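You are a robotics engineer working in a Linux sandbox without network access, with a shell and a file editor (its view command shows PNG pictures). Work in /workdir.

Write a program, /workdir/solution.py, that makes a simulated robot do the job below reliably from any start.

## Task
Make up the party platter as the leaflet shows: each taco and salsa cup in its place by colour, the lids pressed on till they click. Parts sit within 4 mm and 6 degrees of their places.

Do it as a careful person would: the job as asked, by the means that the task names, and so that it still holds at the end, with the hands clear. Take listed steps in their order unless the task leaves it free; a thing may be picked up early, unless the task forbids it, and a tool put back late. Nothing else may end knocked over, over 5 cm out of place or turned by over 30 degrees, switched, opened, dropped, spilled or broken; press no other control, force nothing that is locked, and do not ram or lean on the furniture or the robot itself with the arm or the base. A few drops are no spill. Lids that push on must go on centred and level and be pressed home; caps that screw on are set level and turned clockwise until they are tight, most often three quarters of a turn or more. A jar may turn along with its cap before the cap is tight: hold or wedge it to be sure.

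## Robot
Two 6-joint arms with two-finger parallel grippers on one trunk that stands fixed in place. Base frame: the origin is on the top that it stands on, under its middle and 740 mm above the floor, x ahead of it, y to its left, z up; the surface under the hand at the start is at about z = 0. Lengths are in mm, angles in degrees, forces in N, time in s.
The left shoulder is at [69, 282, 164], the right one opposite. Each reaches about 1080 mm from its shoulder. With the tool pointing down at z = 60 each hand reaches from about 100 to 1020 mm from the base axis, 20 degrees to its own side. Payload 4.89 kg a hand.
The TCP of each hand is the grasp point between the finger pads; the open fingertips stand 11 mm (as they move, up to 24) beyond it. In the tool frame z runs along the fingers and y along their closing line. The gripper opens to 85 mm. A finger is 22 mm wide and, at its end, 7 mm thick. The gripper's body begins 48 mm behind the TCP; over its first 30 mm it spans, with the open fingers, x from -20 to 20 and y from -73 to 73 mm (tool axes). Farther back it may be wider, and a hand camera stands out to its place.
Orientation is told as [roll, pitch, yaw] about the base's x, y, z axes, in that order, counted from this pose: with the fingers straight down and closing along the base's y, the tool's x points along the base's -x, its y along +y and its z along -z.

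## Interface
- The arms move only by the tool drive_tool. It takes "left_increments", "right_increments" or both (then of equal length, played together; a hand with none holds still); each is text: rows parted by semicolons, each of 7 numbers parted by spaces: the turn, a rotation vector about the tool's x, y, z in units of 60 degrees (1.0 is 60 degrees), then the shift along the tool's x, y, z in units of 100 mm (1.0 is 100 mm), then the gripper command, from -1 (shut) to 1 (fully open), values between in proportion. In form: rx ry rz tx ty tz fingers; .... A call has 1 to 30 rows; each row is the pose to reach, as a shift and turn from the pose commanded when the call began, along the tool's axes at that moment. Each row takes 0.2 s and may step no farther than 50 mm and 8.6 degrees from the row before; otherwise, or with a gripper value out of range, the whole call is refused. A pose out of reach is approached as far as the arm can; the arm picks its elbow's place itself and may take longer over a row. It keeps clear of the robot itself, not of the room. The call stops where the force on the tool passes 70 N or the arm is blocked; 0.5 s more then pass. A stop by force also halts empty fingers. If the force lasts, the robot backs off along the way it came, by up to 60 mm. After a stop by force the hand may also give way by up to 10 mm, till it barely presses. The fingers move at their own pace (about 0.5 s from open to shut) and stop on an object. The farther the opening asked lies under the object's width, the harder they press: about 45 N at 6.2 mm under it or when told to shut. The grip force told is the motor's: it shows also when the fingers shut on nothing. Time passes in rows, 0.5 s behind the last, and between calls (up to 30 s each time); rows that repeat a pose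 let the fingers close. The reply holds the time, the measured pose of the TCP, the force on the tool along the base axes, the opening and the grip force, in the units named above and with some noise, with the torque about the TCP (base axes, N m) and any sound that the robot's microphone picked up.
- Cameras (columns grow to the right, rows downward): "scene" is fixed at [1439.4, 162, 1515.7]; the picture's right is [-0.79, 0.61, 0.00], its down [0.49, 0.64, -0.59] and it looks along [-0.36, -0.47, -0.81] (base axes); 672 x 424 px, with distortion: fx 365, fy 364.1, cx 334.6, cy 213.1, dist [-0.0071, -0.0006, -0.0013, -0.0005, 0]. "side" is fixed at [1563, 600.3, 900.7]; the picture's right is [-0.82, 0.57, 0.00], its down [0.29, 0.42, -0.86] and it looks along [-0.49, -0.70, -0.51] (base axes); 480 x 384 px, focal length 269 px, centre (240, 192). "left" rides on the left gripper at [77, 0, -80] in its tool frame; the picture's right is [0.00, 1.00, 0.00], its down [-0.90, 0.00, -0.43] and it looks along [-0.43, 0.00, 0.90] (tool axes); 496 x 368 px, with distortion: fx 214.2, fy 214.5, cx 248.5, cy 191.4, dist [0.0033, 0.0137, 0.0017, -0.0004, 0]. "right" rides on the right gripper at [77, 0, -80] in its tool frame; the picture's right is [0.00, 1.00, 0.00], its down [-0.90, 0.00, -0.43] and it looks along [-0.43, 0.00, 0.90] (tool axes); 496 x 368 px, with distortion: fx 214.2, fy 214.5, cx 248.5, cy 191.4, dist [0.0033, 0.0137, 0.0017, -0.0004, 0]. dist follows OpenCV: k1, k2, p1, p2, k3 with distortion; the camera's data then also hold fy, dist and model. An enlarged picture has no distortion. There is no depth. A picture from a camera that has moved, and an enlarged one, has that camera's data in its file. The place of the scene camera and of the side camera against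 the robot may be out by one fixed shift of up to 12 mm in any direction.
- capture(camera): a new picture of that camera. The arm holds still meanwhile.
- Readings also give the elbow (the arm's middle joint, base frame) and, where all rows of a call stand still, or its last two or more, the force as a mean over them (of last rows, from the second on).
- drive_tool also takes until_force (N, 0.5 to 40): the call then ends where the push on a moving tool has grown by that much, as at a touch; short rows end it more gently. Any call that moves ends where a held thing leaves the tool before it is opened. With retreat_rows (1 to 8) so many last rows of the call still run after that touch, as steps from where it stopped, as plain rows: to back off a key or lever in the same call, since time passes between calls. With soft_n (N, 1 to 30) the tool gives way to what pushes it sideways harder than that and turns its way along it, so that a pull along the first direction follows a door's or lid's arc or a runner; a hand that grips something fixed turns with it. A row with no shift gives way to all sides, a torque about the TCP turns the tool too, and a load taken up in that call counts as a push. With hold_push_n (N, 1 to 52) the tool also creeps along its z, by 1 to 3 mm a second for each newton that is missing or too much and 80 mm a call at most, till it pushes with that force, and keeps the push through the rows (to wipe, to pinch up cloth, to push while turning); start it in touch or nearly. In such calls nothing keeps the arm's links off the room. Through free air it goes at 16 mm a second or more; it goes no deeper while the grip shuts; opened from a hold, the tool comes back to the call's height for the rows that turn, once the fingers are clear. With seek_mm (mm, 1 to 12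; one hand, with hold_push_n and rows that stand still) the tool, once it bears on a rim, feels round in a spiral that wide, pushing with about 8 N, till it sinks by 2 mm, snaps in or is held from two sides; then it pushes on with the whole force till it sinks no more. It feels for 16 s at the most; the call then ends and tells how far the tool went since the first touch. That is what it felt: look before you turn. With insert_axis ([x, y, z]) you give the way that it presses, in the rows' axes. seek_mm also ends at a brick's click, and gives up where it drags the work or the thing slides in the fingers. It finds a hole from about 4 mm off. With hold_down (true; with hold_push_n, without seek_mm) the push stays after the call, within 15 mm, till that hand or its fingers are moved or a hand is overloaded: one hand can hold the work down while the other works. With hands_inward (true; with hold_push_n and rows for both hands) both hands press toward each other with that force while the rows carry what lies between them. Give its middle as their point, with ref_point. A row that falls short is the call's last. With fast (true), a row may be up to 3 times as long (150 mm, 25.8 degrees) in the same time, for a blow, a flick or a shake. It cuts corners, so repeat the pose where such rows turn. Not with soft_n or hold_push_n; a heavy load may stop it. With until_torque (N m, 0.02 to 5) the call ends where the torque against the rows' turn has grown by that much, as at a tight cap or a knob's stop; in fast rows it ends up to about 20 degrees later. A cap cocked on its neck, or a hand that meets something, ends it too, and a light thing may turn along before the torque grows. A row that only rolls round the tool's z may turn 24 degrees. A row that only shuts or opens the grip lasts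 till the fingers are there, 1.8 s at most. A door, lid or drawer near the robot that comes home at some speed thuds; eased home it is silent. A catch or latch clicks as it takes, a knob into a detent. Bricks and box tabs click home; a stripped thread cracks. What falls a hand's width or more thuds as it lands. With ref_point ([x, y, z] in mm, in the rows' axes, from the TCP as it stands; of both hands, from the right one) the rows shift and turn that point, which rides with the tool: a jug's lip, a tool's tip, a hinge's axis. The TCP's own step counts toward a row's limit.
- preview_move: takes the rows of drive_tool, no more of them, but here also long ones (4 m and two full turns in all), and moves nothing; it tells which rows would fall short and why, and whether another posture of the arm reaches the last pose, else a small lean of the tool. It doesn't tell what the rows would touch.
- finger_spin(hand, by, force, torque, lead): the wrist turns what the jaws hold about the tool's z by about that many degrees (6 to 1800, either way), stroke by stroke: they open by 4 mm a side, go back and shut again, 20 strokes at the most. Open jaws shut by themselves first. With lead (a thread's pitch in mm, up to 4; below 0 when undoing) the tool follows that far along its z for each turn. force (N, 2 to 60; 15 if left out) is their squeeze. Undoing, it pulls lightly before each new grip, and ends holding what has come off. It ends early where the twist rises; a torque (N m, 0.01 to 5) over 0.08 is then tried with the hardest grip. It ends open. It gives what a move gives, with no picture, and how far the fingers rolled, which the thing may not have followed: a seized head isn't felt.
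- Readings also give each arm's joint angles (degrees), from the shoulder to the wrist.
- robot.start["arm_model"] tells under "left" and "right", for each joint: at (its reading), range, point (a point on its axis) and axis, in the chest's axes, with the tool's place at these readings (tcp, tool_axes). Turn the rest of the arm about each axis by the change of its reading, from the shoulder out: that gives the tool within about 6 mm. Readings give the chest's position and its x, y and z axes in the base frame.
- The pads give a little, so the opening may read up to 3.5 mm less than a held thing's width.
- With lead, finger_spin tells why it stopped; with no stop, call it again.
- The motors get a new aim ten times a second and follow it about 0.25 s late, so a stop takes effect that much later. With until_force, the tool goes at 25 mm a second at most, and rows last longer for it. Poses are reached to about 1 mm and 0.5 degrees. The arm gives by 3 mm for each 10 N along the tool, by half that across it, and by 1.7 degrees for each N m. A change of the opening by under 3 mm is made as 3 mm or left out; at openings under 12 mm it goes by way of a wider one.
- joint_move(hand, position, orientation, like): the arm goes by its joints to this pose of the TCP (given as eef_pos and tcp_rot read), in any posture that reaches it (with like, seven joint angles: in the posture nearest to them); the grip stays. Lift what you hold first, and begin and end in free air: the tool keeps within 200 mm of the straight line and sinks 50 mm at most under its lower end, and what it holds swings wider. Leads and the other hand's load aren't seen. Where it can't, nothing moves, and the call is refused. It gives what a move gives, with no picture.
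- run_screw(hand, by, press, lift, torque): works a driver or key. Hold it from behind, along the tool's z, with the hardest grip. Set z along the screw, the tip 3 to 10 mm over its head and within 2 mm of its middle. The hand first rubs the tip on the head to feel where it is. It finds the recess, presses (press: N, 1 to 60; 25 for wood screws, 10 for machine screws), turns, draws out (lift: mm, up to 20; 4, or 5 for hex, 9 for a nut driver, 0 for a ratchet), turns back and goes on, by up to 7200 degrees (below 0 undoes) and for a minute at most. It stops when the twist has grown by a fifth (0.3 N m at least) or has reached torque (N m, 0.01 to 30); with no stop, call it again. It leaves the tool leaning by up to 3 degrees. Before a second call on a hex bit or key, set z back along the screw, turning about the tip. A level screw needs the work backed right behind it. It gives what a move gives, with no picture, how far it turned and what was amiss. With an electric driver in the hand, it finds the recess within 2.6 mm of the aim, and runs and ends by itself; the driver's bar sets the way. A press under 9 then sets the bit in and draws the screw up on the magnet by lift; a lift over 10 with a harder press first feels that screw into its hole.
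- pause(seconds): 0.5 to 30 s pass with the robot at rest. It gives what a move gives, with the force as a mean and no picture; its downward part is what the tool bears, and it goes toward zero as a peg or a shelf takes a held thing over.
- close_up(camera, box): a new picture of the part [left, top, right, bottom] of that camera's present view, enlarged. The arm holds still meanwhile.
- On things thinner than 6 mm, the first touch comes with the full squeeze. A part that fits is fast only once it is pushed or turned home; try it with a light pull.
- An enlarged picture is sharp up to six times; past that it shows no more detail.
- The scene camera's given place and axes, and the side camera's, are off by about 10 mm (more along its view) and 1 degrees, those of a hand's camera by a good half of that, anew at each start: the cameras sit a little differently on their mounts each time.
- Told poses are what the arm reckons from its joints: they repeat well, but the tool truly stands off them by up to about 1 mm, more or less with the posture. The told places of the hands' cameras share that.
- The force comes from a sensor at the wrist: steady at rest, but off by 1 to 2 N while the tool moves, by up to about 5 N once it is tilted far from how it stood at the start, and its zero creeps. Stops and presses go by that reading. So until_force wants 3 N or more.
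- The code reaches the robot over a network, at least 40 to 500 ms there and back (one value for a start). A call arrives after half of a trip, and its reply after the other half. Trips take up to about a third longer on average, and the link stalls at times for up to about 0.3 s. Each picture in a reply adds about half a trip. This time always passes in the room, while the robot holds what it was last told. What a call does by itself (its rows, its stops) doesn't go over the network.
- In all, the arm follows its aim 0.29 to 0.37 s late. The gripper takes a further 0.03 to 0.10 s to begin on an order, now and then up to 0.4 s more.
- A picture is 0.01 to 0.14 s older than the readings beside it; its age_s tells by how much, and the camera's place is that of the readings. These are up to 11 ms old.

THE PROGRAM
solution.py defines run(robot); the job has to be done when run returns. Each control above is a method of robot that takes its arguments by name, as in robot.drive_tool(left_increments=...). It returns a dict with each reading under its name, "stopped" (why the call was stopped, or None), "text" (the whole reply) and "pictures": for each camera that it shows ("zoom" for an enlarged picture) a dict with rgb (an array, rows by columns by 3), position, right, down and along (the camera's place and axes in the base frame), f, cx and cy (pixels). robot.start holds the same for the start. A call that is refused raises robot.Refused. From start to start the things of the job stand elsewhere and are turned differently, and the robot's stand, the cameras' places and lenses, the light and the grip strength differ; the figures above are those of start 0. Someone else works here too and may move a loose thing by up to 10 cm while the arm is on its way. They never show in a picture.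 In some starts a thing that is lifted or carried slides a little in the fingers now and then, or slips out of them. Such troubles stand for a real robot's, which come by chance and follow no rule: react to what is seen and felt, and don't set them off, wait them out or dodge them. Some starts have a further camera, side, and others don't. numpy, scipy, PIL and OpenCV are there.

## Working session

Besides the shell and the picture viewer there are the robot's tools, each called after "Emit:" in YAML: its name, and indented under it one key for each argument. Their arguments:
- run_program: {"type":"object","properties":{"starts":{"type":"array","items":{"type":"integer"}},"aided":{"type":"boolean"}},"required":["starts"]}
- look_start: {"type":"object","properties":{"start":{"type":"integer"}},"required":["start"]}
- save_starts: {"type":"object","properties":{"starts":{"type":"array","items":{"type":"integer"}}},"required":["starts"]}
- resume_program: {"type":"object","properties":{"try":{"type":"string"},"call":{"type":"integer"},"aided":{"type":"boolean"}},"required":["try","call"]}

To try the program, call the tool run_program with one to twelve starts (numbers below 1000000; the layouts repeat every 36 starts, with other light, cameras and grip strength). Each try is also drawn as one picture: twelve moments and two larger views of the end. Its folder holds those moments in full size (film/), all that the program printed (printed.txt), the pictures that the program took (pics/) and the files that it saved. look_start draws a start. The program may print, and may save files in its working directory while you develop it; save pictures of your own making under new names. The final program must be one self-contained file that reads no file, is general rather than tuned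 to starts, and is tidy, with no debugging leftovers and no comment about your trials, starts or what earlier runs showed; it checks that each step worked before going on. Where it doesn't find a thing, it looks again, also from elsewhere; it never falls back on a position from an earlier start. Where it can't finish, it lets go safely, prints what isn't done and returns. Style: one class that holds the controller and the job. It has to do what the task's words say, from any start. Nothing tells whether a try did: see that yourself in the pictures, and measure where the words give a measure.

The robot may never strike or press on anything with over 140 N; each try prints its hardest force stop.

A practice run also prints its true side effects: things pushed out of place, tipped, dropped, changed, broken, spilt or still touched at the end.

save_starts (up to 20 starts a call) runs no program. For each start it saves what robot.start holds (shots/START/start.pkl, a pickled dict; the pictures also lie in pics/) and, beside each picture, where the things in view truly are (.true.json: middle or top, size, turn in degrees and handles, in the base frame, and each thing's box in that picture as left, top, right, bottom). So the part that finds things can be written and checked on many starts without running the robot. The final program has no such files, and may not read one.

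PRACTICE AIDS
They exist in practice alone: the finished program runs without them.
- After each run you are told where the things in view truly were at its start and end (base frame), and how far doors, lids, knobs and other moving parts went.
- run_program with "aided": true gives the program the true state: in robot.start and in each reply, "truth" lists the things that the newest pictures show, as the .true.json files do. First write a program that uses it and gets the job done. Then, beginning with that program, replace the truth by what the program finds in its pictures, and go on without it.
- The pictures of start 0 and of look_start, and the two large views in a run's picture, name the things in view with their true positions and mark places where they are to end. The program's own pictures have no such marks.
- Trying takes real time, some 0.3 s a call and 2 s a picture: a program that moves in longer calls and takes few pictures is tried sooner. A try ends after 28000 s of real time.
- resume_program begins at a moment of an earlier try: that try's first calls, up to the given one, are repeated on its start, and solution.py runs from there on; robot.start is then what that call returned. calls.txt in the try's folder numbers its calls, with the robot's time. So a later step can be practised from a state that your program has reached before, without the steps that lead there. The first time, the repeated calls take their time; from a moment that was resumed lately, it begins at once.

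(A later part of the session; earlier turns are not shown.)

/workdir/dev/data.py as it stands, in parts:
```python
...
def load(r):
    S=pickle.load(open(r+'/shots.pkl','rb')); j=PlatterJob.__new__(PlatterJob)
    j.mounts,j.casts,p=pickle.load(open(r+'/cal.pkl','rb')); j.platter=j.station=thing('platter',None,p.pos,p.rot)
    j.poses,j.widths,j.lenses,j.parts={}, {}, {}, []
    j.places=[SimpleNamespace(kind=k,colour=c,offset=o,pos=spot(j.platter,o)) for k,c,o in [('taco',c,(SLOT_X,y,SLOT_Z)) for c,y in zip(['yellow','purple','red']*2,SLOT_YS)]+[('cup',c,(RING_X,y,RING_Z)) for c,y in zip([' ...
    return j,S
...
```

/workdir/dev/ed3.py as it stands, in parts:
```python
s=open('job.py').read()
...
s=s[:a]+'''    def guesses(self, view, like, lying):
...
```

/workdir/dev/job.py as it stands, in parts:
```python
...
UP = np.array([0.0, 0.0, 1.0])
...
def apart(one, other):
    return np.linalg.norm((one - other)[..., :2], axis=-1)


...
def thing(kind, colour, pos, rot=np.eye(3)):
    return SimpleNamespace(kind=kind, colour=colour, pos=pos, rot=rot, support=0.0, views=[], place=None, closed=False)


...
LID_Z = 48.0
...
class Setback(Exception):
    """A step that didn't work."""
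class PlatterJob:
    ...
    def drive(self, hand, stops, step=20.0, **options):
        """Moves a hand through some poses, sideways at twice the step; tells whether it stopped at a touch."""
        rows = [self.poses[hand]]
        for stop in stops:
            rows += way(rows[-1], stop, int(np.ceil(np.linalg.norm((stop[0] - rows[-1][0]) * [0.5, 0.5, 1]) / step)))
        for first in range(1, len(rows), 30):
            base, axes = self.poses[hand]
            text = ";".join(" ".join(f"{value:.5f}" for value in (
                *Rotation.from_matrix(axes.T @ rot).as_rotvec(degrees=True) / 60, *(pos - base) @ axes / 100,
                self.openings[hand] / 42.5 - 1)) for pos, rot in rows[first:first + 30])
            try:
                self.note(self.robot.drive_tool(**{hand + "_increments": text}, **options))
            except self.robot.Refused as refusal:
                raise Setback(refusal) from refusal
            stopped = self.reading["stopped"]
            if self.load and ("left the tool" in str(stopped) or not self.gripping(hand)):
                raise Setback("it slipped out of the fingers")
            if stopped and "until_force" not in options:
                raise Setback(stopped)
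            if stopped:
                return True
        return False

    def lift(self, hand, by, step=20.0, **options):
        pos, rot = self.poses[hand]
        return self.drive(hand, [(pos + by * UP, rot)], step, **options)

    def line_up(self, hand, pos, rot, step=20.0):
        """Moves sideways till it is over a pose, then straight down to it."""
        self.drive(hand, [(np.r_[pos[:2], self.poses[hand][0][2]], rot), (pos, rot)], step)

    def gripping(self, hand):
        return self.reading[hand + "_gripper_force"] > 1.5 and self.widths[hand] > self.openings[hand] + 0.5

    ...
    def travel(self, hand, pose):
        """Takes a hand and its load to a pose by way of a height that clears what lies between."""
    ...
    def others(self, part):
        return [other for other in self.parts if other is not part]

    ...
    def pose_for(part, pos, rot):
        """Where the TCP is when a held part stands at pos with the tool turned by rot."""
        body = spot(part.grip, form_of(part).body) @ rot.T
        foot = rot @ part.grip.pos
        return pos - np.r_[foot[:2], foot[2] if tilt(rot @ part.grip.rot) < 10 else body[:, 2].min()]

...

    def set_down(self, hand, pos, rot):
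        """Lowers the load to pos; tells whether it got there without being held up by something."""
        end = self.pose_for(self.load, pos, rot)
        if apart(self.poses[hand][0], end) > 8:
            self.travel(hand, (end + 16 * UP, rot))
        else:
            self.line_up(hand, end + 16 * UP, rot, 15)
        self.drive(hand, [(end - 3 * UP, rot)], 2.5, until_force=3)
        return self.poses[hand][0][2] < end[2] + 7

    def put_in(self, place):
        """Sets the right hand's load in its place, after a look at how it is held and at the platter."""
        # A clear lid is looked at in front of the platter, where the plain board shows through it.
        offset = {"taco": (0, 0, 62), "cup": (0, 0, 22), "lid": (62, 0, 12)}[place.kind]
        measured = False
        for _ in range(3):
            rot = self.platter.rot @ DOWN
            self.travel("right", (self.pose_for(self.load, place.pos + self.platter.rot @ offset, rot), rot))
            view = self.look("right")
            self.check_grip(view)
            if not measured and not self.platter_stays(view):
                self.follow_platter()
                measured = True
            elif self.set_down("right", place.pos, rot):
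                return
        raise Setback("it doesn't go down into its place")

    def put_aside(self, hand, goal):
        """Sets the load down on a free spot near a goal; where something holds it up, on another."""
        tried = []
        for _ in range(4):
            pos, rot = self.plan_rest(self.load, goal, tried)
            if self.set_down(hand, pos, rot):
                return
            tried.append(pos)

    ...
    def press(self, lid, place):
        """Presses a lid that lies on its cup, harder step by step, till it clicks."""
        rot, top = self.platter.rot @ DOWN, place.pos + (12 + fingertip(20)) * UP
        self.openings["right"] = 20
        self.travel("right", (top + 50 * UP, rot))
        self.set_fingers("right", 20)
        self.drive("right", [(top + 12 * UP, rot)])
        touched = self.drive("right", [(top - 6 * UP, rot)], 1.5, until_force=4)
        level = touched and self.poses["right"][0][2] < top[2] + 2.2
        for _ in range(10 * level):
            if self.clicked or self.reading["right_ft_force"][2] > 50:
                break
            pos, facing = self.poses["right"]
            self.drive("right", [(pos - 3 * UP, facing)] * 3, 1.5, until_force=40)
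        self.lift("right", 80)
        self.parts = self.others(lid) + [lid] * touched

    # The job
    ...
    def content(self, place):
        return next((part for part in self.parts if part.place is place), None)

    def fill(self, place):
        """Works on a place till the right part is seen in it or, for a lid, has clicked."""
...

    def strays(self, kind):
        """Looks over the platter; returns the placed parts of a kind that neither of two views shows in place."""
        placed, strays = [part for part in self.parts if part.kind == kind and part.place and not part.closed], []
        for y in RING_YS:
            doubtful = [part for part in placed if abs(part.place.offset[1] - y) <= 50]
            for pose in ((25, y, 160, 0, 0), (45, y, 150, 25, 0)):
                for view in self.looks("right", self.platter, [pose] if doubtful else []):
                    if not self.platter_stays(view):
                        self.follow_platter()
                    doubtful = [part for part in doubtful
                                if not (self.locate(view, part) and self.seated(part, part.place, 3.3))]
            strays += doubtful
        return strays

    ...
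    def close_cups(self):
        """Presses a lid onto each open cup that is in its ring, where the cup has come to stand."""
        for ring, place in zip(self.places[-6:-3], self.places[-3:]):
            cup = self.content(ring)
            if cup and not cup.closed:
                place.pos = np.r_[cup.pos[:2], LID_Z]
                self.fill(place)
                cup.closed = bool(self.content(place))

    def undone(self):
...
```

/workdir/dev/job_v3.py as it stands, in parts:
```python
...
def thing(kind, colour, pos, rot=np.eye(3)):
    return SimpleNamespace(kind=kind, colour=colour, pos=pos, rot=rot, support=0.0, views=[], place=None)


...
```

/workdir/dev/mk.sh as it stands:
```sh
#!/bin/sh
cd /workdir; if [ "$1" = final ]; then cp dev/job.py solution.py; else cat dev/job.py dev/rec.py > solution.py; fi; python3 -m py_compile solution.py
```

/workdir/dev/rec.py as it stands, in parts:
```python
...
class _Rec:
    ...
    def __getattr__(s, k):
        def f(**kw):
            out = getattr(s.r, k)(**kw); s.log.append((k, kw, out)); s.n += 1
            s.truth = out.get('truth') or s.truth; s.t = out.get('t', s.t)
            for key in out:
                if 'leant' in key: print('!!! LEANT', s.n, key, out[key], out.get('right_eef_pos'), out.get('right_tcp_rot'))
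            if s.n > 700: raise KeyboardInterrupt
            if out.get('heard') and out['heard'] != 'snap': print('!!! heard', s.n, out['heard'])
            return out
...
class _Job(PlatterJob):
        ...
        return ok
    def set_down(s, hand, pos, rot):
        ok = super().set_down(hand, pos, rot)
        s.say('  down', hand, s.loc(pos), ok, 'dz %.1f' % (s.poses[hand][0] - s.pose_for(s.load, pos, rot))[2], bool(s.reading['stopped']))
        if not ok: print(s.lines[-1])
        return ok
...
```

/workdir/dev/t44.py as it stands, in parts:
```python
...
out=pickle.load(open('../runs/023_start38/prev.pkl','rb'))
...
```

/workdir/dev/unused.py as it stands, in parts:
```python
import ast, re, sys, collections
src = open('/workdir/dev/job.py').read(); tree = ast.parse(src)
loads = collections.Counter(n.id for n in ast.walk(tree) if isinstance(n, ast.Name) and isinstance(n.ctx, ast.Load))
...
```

```bash
cd /workdir; head -30 runs/031_start72/printed.txt | cut -c1-260; echo; awk '$1>=140 && $1<=275' runs/031_start72/log.txt | grep -v "survey taco" | cut -c1-200
```

```text
39 survey 1 missing [[], [], []]
Interrupted: stopped in row 3 (right hand): the held thing left the tool; the commanded pose is now the measured one
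220   locate cup red False [  64 -100   19] d0.0 s0.80 T0 err[-1.1 -0.4  0. ] T0/0
222   locate cup red False [  64 -100   19] d0.0 s0.80 T0 err[-1.1 -0.4  0. ] T0/0
228   locate cup red False [  64 -100   19] d0.0 s0.80 T0 err[-1.1 -0.4  0. ] T0/0
Moving the red cup: it isn't where it was seen
230   locate cup red False [  64 -100   19] d0.0 s0.80 T0 err[-1.1 -0.4  0. ] T0/0
232   locate cup red False [  64 -100   19] d0.0 s0.80 T0 err[-1.1 -0.4  0. ] T0/0
234   locate cup red False [  64 -100   19] d0.0 s0.80 T0 err[-1.1 -0.4  0. ] T0/0
236   locate cup red False [  64 -100   19] d0.0 s0.80 T0 err[-1.1 -0.4  0. ] T0/0
256 survey 2 missing [[], ['red'], []]
272 survey 3 missing [[], ['red'], []]
290 survey 4 missing [[], ['red'], []]
308 survey 5 missing [[], ['red'], []]
331   down right [64  0 48] False dz 16.4 True
335   down right [64  0 48] False dz 17.5 True
339   down right [64  0 48] False dz 17.5 True
Moving the lid: it doesn't go down into its place
341   down right [172  20  12] False dz 13.8 True
343   down right [172 -80  12] False dz 13.8 True
345   down right [ 155 -180   12] False dz 13.8 True
347   down right [172 120  12] False dz 13.8 True
350   locate lid None False [172 120  12] d0.0 s0.74 T0 err[ -4.4  -4.6 -31.5] T0/45
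352   locate lid None True [184 131  24] d15.8 s0.65 T18 err[  5.8   4.8 -19.3] T18/45
362 grip right yaw 42 lean 15 cost 41 w 57.2 f 20.8 [-1.8  0.  22.6]
365   down right [172  20  12] False dz 13.9 True
367   down right [172 -80  12] False dz 12.0 True
369   down right [ 172 -180   12] False dz 11.9 True
371   down right [172 120  12] False dz 11.8 True
401   down right [172  20  12] False dz 13.5 True

140   locate cup red True [ 187 -368   12] d0.2 s0.73 T0 err[-0.6  0.8 -0.1] T0/0
143   locate cup red True [ 187 -368   12] d0.2 s0.73 T0 err[-0.8  0.8 -0. ] T0/0
144 grip right yaw 0 lean 0 cost -12 w 51.1 f 19.7 [ 0.8 -0.  43.7]
146   held [-0.2  0.4  0.1] err[-0.7  0.7  0.8] T0/0
146   platter True [-0.1 -0.   0. ] s0.53
148   down right [  64 -100   19] True dz -0.1 True
151   locate cup red True [  64 -100   19] d0.6 s0.84 T0 err[-0.1  0.6  0. ] T0/0
151 seated True [0.4 0.4 0. ]
153   locate cup green True [ 159 -160   12] d0.2 s0.65 T0 err[-0.2  0.2 -0.3] T0/0
155   locate cup green True [ 159 -160   12] d0.2 s0.79 T0 err[-0.4  0.2 -0.2] T0/0
158   locate cup green True [ 159 -160   12] d0.1 s0.72 T0 err[-0.5  0.3 -0.3] T0/0
159 grip right yaw 0 lean 0 cost -12 w 51.1 f 19.7 [-0.1 -0.  42.5]
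161   held [ 0.2  0.3 -0.1] err[-0.2 -0.1 -0. ] T0/0
161   platter True [0. 0. 0.] s0.46
163   down right [64  0 19] True dz -0.3 True
166   locate cup green True [64  0 19] d0.5 s0.74 T0 err[-0.3  0.1 -0. ] T0/0
166 seated True [ 0.3 -0.  -0. ]
168   locate cup white True [ 202 -237   12] d0.9 s0.51 T0 err[-0.9  0.1 -0.1] T0/0
170   locate cup white True [ 202 -236   12] d0.2 s0.55 T0 err[-0.7  0.2  0.1] T0/0
173   locate cup white True [ 202 -236   12] d0.3 s0.57 T0 err[-0.9  0.4  0. ] T0/0
174 grip right yaw 0 lean 0 cost -12 w 50.7 f 19.0 [-0.4 -0.  43.5]
176   held [-0.1  0.1  0. ] err[-0.3  0.7 -0.1] T0/1
176   platter True [ 0.2 -0.   0. ] s0.42
178   down right [ 64 100  19] True dz -0.1 True
181   locate cup white True [ 64 101  19] d0.8 s0.47 T0 err[-0.4  1.1  0. ] T0/0
181 seated True [0.5 0.9 0. ]
183   platter True [-0.1 -0.5  0. ] s0.43
183   locate cup red True [  64 -100   19] d0.1 s0.80 T0 err[-0.1  0.6  0. ] T0/0
183 seated True [0.3 0.4 0. ]
185   platter True [-0.   0.1  0. ] s0.45
185   locate cup green True [64  0 19] d0.3 s0.71 T0 err[-0.5  0.3 -0. ] T0/0
185 seated True [ 0.1  0.1 -0. ]
187   platter True [0.  0.1 0. ] s0.45
187   locate cup white True [ 64 101  19] d0.6 s0.47 T0 err[-0.9  0.9  0. ] T0/0
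187 seated True [-0.1  0.8  0. ]
189   locate lid None True [167  48  12] d0.5 s0.56 T0 err[-0.5  0.3  0.5] T0/0
191   locate lid None True [167  48  12] d0.0 s0.72 T0 err[-0.5  0.3  0.5] T0/0
194   locate lid None True [167  48  12] d0.1 s0.76 T0 err[-0.6  0.3  0.5] T0/0
195 grip right yaw 0 lean 0 cost -12 w 57.6 f 19.2 [-0.2  0.  21. ]
197   held [ 0.4  0.4 -0.1] err[-1.1  0.3  1. ] T0/0
197   platter True [-0.1 -0.2  0. ] s0.61
199   down right [  64 -100   48] True dz 0.6 True
202   locate lid None True [ 65 -99  48] d0.7 s0.57 T0 err[-0.7  0.9  0.5] T0/0
202 seated True [0.4 0.3 0. ]
214   platter True [-0.2 -0.3  0. ] s0.45
214   locate taco yellow True [ -43 -150   21] d0.2 s0.79 T0 err[0.3 0.9 0.1] T0/0 y0
214 seated True [-0.3 -0.2  0.1]
214   locate taco purple True [-44 -90  21] d0.3 s0.63 T0 err[-0.7 -0.2  0.3] T0/0 y-0
214 seated True [-1.4 -0.4  0.3]
216   platter True [-0.   0.1  0. ] s0.43
216   locate taco red True [-43 -30  21] d0.2 s0.79 T0 err[-0.3  0.4  0. ] T0/0 y-0
216 seated True [-0.1  0.3  0. ]
216   locate taco yellow True [-44  30  22] d0.3 s0.74 T0 err[-0.7 -0.2  0.6] T0/0 y-0
216 seated True [-0.6 -0.3  0.6]
218   platter True [0.1 0.3 0. ] s0.44
218   locate taco purple True [-44  91  21] d0.1 s0.60 T0 err[-0.7  0.2  0.4] T0/0 y-0
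218 seated True [-0.7  1.1  0.4]
218   locate taco red True [-43 150  21] d0.1 s0.76 T0 err[-0.3  0.6 -0.1] T0/0 y-0
218 seated True [-0.4  0.5 -0.1]
220   platter True [-0.4  0.   0. ] s0.43
220   locate cup red False [  64 -100   19] d0.0 s0.80 T0 err[-1.1 -0.4  0. ] T0/0
222   platter True [-0.2 -0.3  0. ] s0.42
222   locate cup red False [  64 -100   19] d0.0 s0.80 T0 err[-1.1 -0.4  0. ] T0/0
224   platter True [-0.2  0.   0. ] s0.42
224   locate cup green True [64  0 19] d0.4 s0.64 T0 err[-0.9  0.5 -0. ] T0/0
224 seated True [-0.3  0.3 -0. ]
226   platter True [0.2 0.1 0. ] s0.44
226   locate cup white True [ 64 101  19] d0.2 s0.53 T0 err[-1.1 -0.1  0.1] T0/0
226 seated True [-0.3  0.7  0.1]
228   locate cup red False [  64 -100   19] d0.0 s0.80 T0 err[-1.1 -0.4  0. ] T0/0
230   locate cup red False [  64 -100   19] d0.0 s0.80 T0 err[-1.1 -0.4  0. ] T0/0
232   locate cup red False [  64 -100   19] d0.0 s0.80 T0 err[-1.1 -0.4  0. ] T0/0
234   locate cup red False [  64 -100   19] d0.0 s0.80 T0 err[-1.1 -0.4  0. ] T0/0
236   locate cup red False [  64 -100   19] d0.0 s0.80 T0 err[-1.1 -0.4  0. ] T0/0
236 seated True [0.3 0.4 0. ]
256   survey cup green [64  0 19] s0.64 T0 h0 2
256   survey cup white [ 64 101  19] s0.53 T0 h0 2
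256   survey lid None [ 65 -99  48] s0.57 T0 h0 1
256   survey lid None [120 331  12] s0.64 T0 h0 4
256   survey lid None [169 220  12] s0.64 T0 h0 4
272   survey cup green [64  0 19] s0.64 T0 h0 2
272   survey cup white [ 64 101  19] s0.53 T0 h0 2
272   survey lid None [ 65 -99  48] s0.57 T0 h0 1
272   survey lid None [120 331  12] s0.69 T0 h0 3
272   survey lid None [169 220  12] s0.64 T0 h0 2
```

```bash
cd /workdir; cat > dev/calls.py <<'EOF'
import pickle, sys, numpy as np
run, a, b = sys.argv[1], int(sys.argv[2]), int(sys.argv[3])
log = pickle.load(open(f'/workdir/runs/{run}/rec.pkl', 'rb'))
for i in range(a, b + 1):
    k, kw, o = log[i]
    if k != 'drive_tool': print(i, k); continue
    h = 'right' if 'right_increments' in kw else 'left'
    rows = kw[h + '_increments'].split(';')
    print(i, h, len(rows), 'g%.0f' % ((float(rows[-1].split()[-1]) + 1) * 42.5), {x: y for x, y in kw.items() if 'incr' not in x}, 't', o['t'], o[h + '_eef_pos'], 'w', o[h + '_grip_width'], 'gf', o[h + '_gripper_force'], 'F', o[h + '_ft_force'], o.get('heard') or '', (o['stopped'] or '')[:110])
EOF
python3 dev/calls.py 031_start72 195 213; python3 - <<'EOF'
import pickle
log = pickle.load(open('/workdir/runs/031_start72/rec.pkl', 'rb'))
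for i,(k,kw,o) in enumerate(log):
    if k=='drive_tool' and o['stopped'] and 'until_force' not in kw: print(i, o['stopped'][:200])
    if o.get('heard'): print(i,'heard',o['heard'])
EOF
```

```text
195 right 3 g54 {} t 361.1 [669.2, -10.9, 33.0] w 57.6 gf 19.2 F [-0.3, 0.2, 1.1]  
196 right 8 g54 {} t 363.7 [625.7, -158.4, 81.4] w 57.6 gf 18.7 F [0.0, -0.1, 0.7]  
197 capture
198 right 4 g54 {} t 365.9 [563.7, -156.6, 84.7] w 57.6 gf 19.0 F [0.3, -0.1, 1.0]  
199 right 8 g54 {'until_force': 3} t 368.6 [563.8, -156.6, 69.5] w 57.6 gf 19.2 F [0.0, -0.2, 1.6]  stopped in row 8 (right hand): the force on the tool changed by as much as was asked; the commanded pose now l
200 right 3 g70 {} t 370.4 [563.8, -156.6, 69.5] w 70.5 gf 0.1 F [-0.3, -0.4, 0.7]  
201 right 5 g70 {} t 372.4 [563.9, -156.9, 150.0] w 70.5 gf 0.1 F [0.1, -0.2, 0.4]  
202 capture
203 right 3 g20 {} t 374.8 [563.8, -156.6, 133.7] w 20.3 gf 0.1 F [-0.3, -0.1, 0.8]  
204 right 3 g20 {} t 376.4 [563.8, -156.5, 133.6] w 20.3 gf 0.0 F [-0.1, -0.3, 0.5]  
205 right 2 g20 {} t 377.8 [563.3, -156.2, 96.0] w 20.3 gf 0.0 F [-0.3, 0.0, 1.0]  
206 right 12 g20 {'until_force': 4} t 380.9 [564.1, -156.3, 84.3] w 20.3 gf 0.1 F [0.1, -0.3, 1.8]  stopped in row 12 (right hand): the force on the tool changed by as much as was asked; the commanded pose now 
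207 right 4 g20 {'until_force': 40} t 382.6 [564.3, -156.2, 84.1] w 20.3 gf 0.0 F [-1.3, -0.8, 7.8]  
208 right 4 g20 {'until_force': 40} t 384.5 [564.5, -156.1, 83.9] w 20.3 gf 0.4 F [-3.6, -1.4, 15.1]  
209 right 4 g20 {'until_force': 40} t 386.2 [564.6, -155.9, 83.7] w 20.7 gf 1.8 F [-2.8, -2.2, 19.6]  
210 right 4 g20 {'until_force': 40} t 388.1 [564.5, -156.1, 82.6] w 17.3 gf 3.6 F [-7.5, -2.7, 26.7] snap 
211 right 4 g20 {} t 389.6 [564.4, -156.3, 127.8] w 19.9 gf 0.1 F [-0.2, 0.0, 0.5]  stopped in row 3 (right hand): the held thing left the tool; the commanded pose is now the measured one
212 right 8 g20 {} t 392.3 [539.5, -279.9, 240.2] w 19.9 gf 0.2 F [-0.2, 0.1, 0.6]  
213 right 8 g20 {} t 394.9 [525.1, -155.8, 159.5] w 19.9 gf 0.1 F [-0.2, -0.2, 0.5]  
210 heard snap
211 stopped in row 3 (right hand): the held thing left the tool; the commanded pose is now the measured one
541 stopped in row 2 (left hand): the force on the tool passed its limit at 79 N (the readings are from after the stop); the commanded pose is now the measured one
```

```bash
cd /workdir; python3 dev/calls.py 031_start72 534 545 | cut -c1-230; awk '$1>=520 && $1<=545' runs/031_start72/log.txt | cut -c1-160; python3 - <<'EOF'
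import pickle, glob
rows=[]
for f in sorted(glob.glob('/workdir/runs/0[123]*/rec.pkl')):
    try: log = pickle.load(open(f,'rb'))
    except Exception as e: continue
    r=[(round(o['right_ft_force'][2]), o['right_grip_width'], o['right_gripper_force'], kw.get('until_force')) for k,kw,o in log if k=='drive_tool' and 'snap' in str(o.get('heard'))]
    if r: print(f.split('/')[-2], r)
EOF
```

```text
534 left 4 g70 {} t 1018.5 [674.1, 161.5, 61.0] w 70.5 gf 0.0 F [-0.4, -0.6, 0.6]  
535 capture
536 left 1 g70 {} t 1020.5 [674.2, 161.4, 61.1] w 70.5 gf 0.1 F [0.0, -0.7, 1.1]  
537 left 6 g70 {'until_force': 4} t 1022.7 [674.5, 161.3, 32.6] w 70.5 gf 0.1 F [-0.3, -0.4, 0.8]  
538 capture
539 left 3 g54 {} t 1025.1 [674.5, 161.3, 32.7] w 57.6 gf 18.5 F [-0.2, -0.3, 0.7]  
540 left 11 g54 {} t 1028.6 [676.5, 42.2, 68.5] w 58.0 gf 21.9 F [-7.2, 5.1, 42.5]  
541 left 2 g54 {} t 1030.0 [677.2, 41.6, 68.7] w 58.0 gf 25.2 F [0.0, 0.1, 8.0]  stopped in row 2 (left hand): the force on the tool passed its limit at 79 N (the readings are from after the 
542 left 3 g54 {} t 1032.0 [676.5, 42.5, 68.9] w 58.0 gf 22.3 F [-4.5, 5.4, 46.5]  
543 left 16 g54 {'until_force': 3} t 1033.3 [676.6, 42.0, 70.1] w 58.0 gf 20.5 F [-0.5, -0.9, 5.8]  stopped in row 3 (left hand): the force on the tool changed by as much as was asked; the commanded pose now li
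544 left 6 g54 {} t 1035.8 [664.4, 127.5, 61.6] w 58.0 gf 22.0 F [-0.8, 17.8, 31.5]  
545 left 1 g54 {} t 1037.0 [655.8, 116.4, 35.6] w 58.0 gf 20.6 F [1.1, 1.6, 4.6]  
530   survey taco yellow [ -43 -150   21] s0.79 T0 h-1 2
530   survey taco purple [-44 -90  21] s0.63 T0 h-1 2
530   survey taco red [-43 -30  21] s0.79 T0 h-1 2
530   survey taco yellow [-44  30  22] s0.74 T0 h-1 2
530   survey taco purple [-44  91  21] s0.60 T0 h-1 2
530   survey taco red [-43 150  21] s0.76 T0 h-1 2
530   survey cup green [64  0 19] s0.64 T0 h0 2
530   survey cup white [ 64 101  19] s0.54 T0 h0 2
530   survey lid None [120 331  12] s0.67 T0 h0 3
530   survey lid None [169 220  12] s0.61 T0 h0 3
533   locate lid None True [169 220  12] d0.4 s0.60 T0 err[-1.4  0.1  0.5] T0/0
535   locate lid None True [169 220  12] d0.1 s0.62 T0 err[-1.4  0.1  0.6] T0/0
538   locate lid None True [169 220  12] d0.1 s0.72 T0 err[-1.4  0.1  0.7] T0/0
539 grip left yaw 0 lean 0 cost 33 w 57.6 f 18.5 [-0.1 -0.  20.5]
543   down left [172 100  12] False dz 37.6 True
015_start1 [(24, 20.9, 1.7, 40), (12, 19.6, 0.2, 40), (11, 20.0, 0.0, 40)]
016_start1 [(19, 20.0, 0.9, 40), (12, 20.5, 0.2, 40), (12, 19.6, 0.1, 40)]
016_start10 [(20, 20.0, 1.2, 40), (19, 20.8, 1.3, 40)]
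017_start10 [(19, 20.3, 0.7, 40), (19, 20.3, 1.7, 40), (23, 20.3, 1.6, 40)]
018_start0 [(14, 20.1, 0.3, 40), (18, 20.7, 2.0, 40), (18, 20.4, 0.7, 40)]
018_start18 [(21, 20.8, 1.4, 40), (13, 20.4, 0.7, 40), (12, 20.4, 0.4, 40)]
018_start2 [(24, 20.4, 1.5, 40), (19, 20.4, 0.9, 40), (15, 19.9, 1.0, 40)]
018_start24 [(20, 19.6, 0.5, 40), (18, 20.0, 1.5, 40), (11, 20.4, 0.2, 40)]
018_start4 [(17, 20.4, 1.0, 40), (11, 20.0, 0.4, 40), (17, 20.0, 1.0, 40)]
018_start6 [(20, 20.0, 1.5, 40), (19, 20.3, 1.6, 40), (12, 20.0, 0.0, 40)]
019_start15 [(19, 20.0, 1.0, 40), (23, 20.0, 2.2, 40), (18, 20.0, 1.3, 40)]
019_start19 [(12, 20.3, 0.9, 40), (12, 20.0, 0.3, 40), (11, 20.3, 0.5, 40)]
019_start22 [(18, 20.8, 1.7, 40), (12, 20.1, 0.7, 40), (11, 20.8, 0.9, 40)]
019_start3 [(12, 20.4, 0.2, 40), (17, 20.4, 0.4, 40), (21, 20.0, 1.6, 40)]
019_start54 [(20, 20.4, 0.5, 40), (20, 20.0, 0.4, 40), (18, 20.0, 0.4, 40)]
019_start7 [(20, 20.3, 1.3, 40), (20, 20.3, 1.2, 40), (22, 20.3, 2.4, 40)]
020_start13 [(12, 20.4, 0.3, 40), (11, 20.0, 0.1, 40), (16, 20.0, 0.5, 40)]
020_start9 [(13, 19.5, 0.4, 40), (20, 20.8, 1.3, 40), (18, 20.3, 0.9, 40)]
021_start38 [(20, 20.7, 1.3, 40), (13, 20.3, 1.4, 40), (17, 20.7, 0.8, 40)]
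021_start41 [(11, 20.7, 0.8, 40), (10, 19.9, 0.1, 40), (18, 20.7, 1.5, 40)]
021_start44 [(19, 20.0, 0.6, 40), (19, 20.7, 2.3, 40), (11, 20.0, 0.7, 40)]
021_start46 [(19, 20.9, 1.1, 40), (19, 20.9, 2.0, 40), (22, 20.3, 1.8, 40)]
021_start48 [(24, 20.8, 1.3, 40), (19, 20.1, 2.1, 40), (11, 19.5, 0.8, 40)]
021_start50 [(18, 20.1, 0.8, 40), (19, 20.5, 1.9, 40), (17, 20.5, 1.4, 40)]
030_start38 [(19, 20.3, 2.0, 40), (11, 19.9, 0.0, 40), (18, 19.9, 1.8, 40)]
030_start52 [(12, 20.1, 0.1, 40), (12, 20.5, 0.8, 40), (17, 20.5, 1.1, 40)]
030_start57 [(13, 20.8, 0.4, 40), (18, 20.4, 1.8, 40), (21, 20.0, 0.6, 40)]
030_start59 [(20, 20.8, 1.7, 40), (25, 20.3, 2.8, 40), (12, 20.0, 1.0, 40)]
030_start82 [(20, 20.4, 1.3, 40), (19, 19.9, 1.3, 40), (17, 20.4, 1.4, 40)]
030_start90 [(20, 20.8, 1.1, 40), (21, 20.5, 1.1, 40), (18, 20.5, 1.5, 40)]
031_start72 [(27, 17.3, 3.6, 40)]
031_start76 [(20, 20.0, 1.2, 40), (18, 19.6, 0.7, 40), (17, 20.7, 1.7, 40)]
031_start77 [(18, 20.0, 0.6, 40), (25, 20.4, 2.3, 40), (17, 20.0, 0.9, 40)]
031_start80 [(25, 20.8, 2.7, 40), (19, 20.0, 1.1, 40), (11, 19.6, 0.2, 40)]
031_start83 [(12, 20.4, 0.5, 40), (19, 20.0, 1.9, 40), (11, 19.6, 0.1, 40)]
031_start86 [(13, 19.5, 0.2, 40), (18, 20.1, 1.0, 40), (12, 19.5, 0.1, 40)]
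031_start88 [(18, 20.0, 0.9, 40), (18, 20.8, 1.6, 40), (11, 20.4, 0.2, 40)]
031_start92 [(20, 20.4, 1.2, 40), (18, 20.0, 0.8, 40), (17, 20.8, 1.9, 40)]
```

```bash
cd /workdir; python3 - <<'EOF'
p='dev/job.py'; s=open(p).read()
def rep(old,new):
    global s
    assert s.count(old)==1, (s.count(old), old); s=s.replace(old,new)
rep('support=0.0, views=[], place=None, closed=False)','support=0.0, views=[], place=None)')
rep('''            stopped = self.reading["stopped"]
            if self.load and ("left the tool" in str(stopped) or not self.gripping(hand)):
                raise Setback("it slipped out of the fingers")
''','''            stopped = self.reading["stopped"]
            parted = "left the tool" in str(stopped)
            if self.load and (parted or not self.gripping(hand)):
                raise Setback("it slipped out of the fingers")
            if parted:  # from something that the fingers only bore on
                return self.drive(hand, stops[-1:], step, **options)
''')
rep('''    def set_down(self, hand, pos, rot):
        """Lowers the load to pos; tells whether it got there without being held up by something."""
        end = self.pose_for(self.load, pos, rot)
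        if apart(self.poses[hand][0], end) > 8:
            self.travel(hand, (end + 16 * UP, rot))
        else:
            self.line_up(hand, end + 16 * UP, rot, 15)
''','''    def set_down(self, hand, pos, rot, height):
        """Lowers the load to pos, by touch from a height over it; tells whether nothing held it up."""
        end = self.pose_for(self.load, pos, rot)
        if apart(self.poses[hand][0], end) > 8:
            self.travel(hand, (end + height * UP, rot))
        else:
            self.line_up(hand, end + height * UP, rot, 15)
''')
rep('elif self.set_down("right", place.pos, rot):','elif self.set_down("right", place.pos, rot, 16):')
rep('            if self.set_down(hand, pos, rot):','            if self.set_down(hand, pos, rot, 60):')
rep('''        self.lift("right", 80)
        self.parts = self.others(lid) + [lid] * touched
''','''        lid.place, self.parts = place if self.clicked else None, self.others(lid) + [lid] * touched
        self.lift("right", 80)
''')
rep('''    def strays(self, kind):
        """Looks over the platter; returns the placed parts of a kind that neither of two views shows in place."""
        placed, strays = [part for part in self.parts if part.kind == kind and part.place and not part.closed], []
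''','''    def covered(self, part):
        return any(other.kind == "lid" and apart(other.pos, part.pos) < 30 for other in self.parts)

    def strays(self, kind):
        """Looks over the platter; returns the placed parts of a kind that neither of two views shows in place."""
        placed = [part for part in self.parts if part.kind == kind and part.place and not self.covered(part)]
        strays = []
''')
rep('''            if cup and not cup.closed:
                place.pos = np.r_[cup.pos[:2], LID_Z]
                self.fill(place)
                cup.closed = bool(self.content(place))
''','''            if cup and not self.content(place):
                place.pos = np.r_[cup.pos[:2], LID_Z]
                self.fill(place)
''')
open(p,'w').write(s)
p='dev/rec.py'; s=open(p).read()
rep('''    def set_down(s, hand, pos, rot):
        ok = super().set_down(hand, pos, rot)''','''    def set_down(s, hand, pos, rot, height):
        ok = super().set_down(hand, pos, rot, height)''')
rep('''            if s.n > 700''','''            if 'left the tool' in str(out.get('stopped')): print('!!! parted', s.n)
            if s.n > 700''')
open(p,'w').write(s)
EOF
grep -n "closed" dev/job.py; python3 dev/unused.py; sh dev/mk.sh
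awk '$1>=225 && $1<=275' runs/031_start76/log.txt | cut -c1-150 | grep -n -i "slip\|locate\|grip\|down" | head -30; python3 - <<'EOF'
import pickle
for run in ('031_start76','019_start7'):
    log = pickle.load(open(f'/workdir/runs/{run}/rec.pkl', 'rb'))
    for i,(k,kw,o) in enumerate(log):
        if k=='drive_tool' and 'left the tool' in str(o['stopped']):
            h = 'right' if 'right_increments' in kw else 'left'
            print(run, i, log[i-1][2].get(h+'_eef_pos'), '->', o[h+'_eef_pos'], o['stopped'][:40])
EOF
```

```text
unused global run
unused function __init__
attributes never read ['top', 'floor']
long []
1:226   locate lid None True [174  91   8] d2.0 s0.60 T11 err[ 0.2  0.9 -3.6] T10/0
2:228   locate lid None True [170  91  12] d3.4 s0.62 T0 err[-1.9  1.4  0.4] T0/0
3:230   locate lid None True [171  91  12] d0.1 s0.62 T0 err[-1.8  1.4  0.4] T0/0
4:232   locate lid None True [171  91  12] d0.3 s0.62 T0 err[-1.8  1.1  0.5] T0/0
5:235   locate lid None True [170  91  12] d0.1 s0.67 T0 err[-1.9  1.1  0.5] T0/0
6:236 grip right yaw 0 lean 0 cost -12 w 58.1 f 20.7 [-0.1  0.  20.3]
9:240   down right [64  0 48] True dz 1.3 True
10:243   locate lid None True [65  0 48] d0.4 s0.56 T0 err[-1.4  0.5  0.5] T0/0
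13:254   locate lid None True [139 329  12] d0.6 s0.60 T0 err[-1.  -0.6  0.5] T0/0
14:256   locate lid None True [139 328  12] d0.2 s0.58 T0 err[-1.1 -0.8  0.5] T0/0
15:259   locate lid None True [139 328  12] d0.2 s0.65 T0 err[-1.3 -0.7  0.4] T0/0
16:260 grip left yaw 0 lean 0 cost 33 w 58.1 f 20.4 [-0.2 -0.  20.7]
17:262   down left [172 140  12] True dz -0.1 True
18:265   locate lid None True [173 140  12] d0.4 s0.52 T0 err[-1.3 -1.1  0.5] T0/0
20:268   locate lid None True [174 141   9] d2.1 s0.58 T12 err[-0.7  0.7 -3. ] T11/0
21:270   locate lid None True [174 142  10] d0.9 s0.71 T10 err[-1.2  1.1 -1.3] T10/0
22:272   locate lid None True [172 143  12] d2.1 s0.56 T0 err[-2.   1.6  0.4] T0/0
23:274   locate lid None True [174 142  10] d2.4 s0.67 T10 err[-0.9  0.9 -1.6] T10/0
031_start76 220 [659.2, 196.0, 33.2] -> [666.2, 33.3, 50.1] stopped in row 11 (left hand): the held 
019_start7 109 [534.8, 234.4, 81.1] -> [527.2, 214.7, 138.4] stopped in row 5 (right hand): the held 
```

```bash
cd /workdir; awk '$1>=274' runs/031_start76/log.txt | cut -c1-130 | head -14; echo; for f in runs/03[01]*/log.txt; do echo -n "$(echo $f | cut -d/ -f2): "; grep "locate lid None True" $f | grep -c "T[1-9][0-9]*/0"; done
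```

```text
274   locate lid None True [174 142  10] d2.4 s0.67 T10 err[-0.9  0.9 -1.6] T10/0
276   locate lid None True [174 142  10] d0.2 s0.66 T10 err[-0.9  0.8 -1.8] T10/0
278   locate lid None True [171 142  12] d2.7 s0.53 T0 err[-2.4  1.4  0.4] T0/0
280   locate lid None True [171 142  12] d0.3 s0.56 T0 err[-2.4  1.   0.5] T0/0
282   locate lid None True [172 142  12] d0.3 s0.59 T0 err[-2.2  0.8  0.5] T0/0
285   locate lid None True [171 142  12] d0.3 s0.65 T0 err[-2.4  0.9  0.6] T0/0
286 grip right yaw 0 lean 0 cost -12 w 57.4 f 20.0 [ 0.4  0.  21. ]
288   held [-0.1  0.5 -0.2] err[-2.2  0.3  1.3] T0/0
288   platter True [0.1 0.1 0. ] s0.48
290   down right [ 65 100  48] True dz 0.5 True
293   locate lid None True [ 65 100  48] d0.4 s0.54 T0 err[-1.9  0.4  0.6] T0/0
293 seated True [0.5 0.  0.1]
301 press True [(84.5, 0), (84.3, 5), (84.1, 12), (82.7, 17)]
303   platter True [-0.1 -0.3  0. ] s0.35

030_start38: 1
030_start52: 0
030_start57: 0
030_start59: 2
030_start82: 2
030_start90: 0
031_start72: 37
031_start76: 5
031_start77: 0
031_start80: 0
031_start83: 0
031_start86: 0
031_start88: 0
031_start92: 0
```

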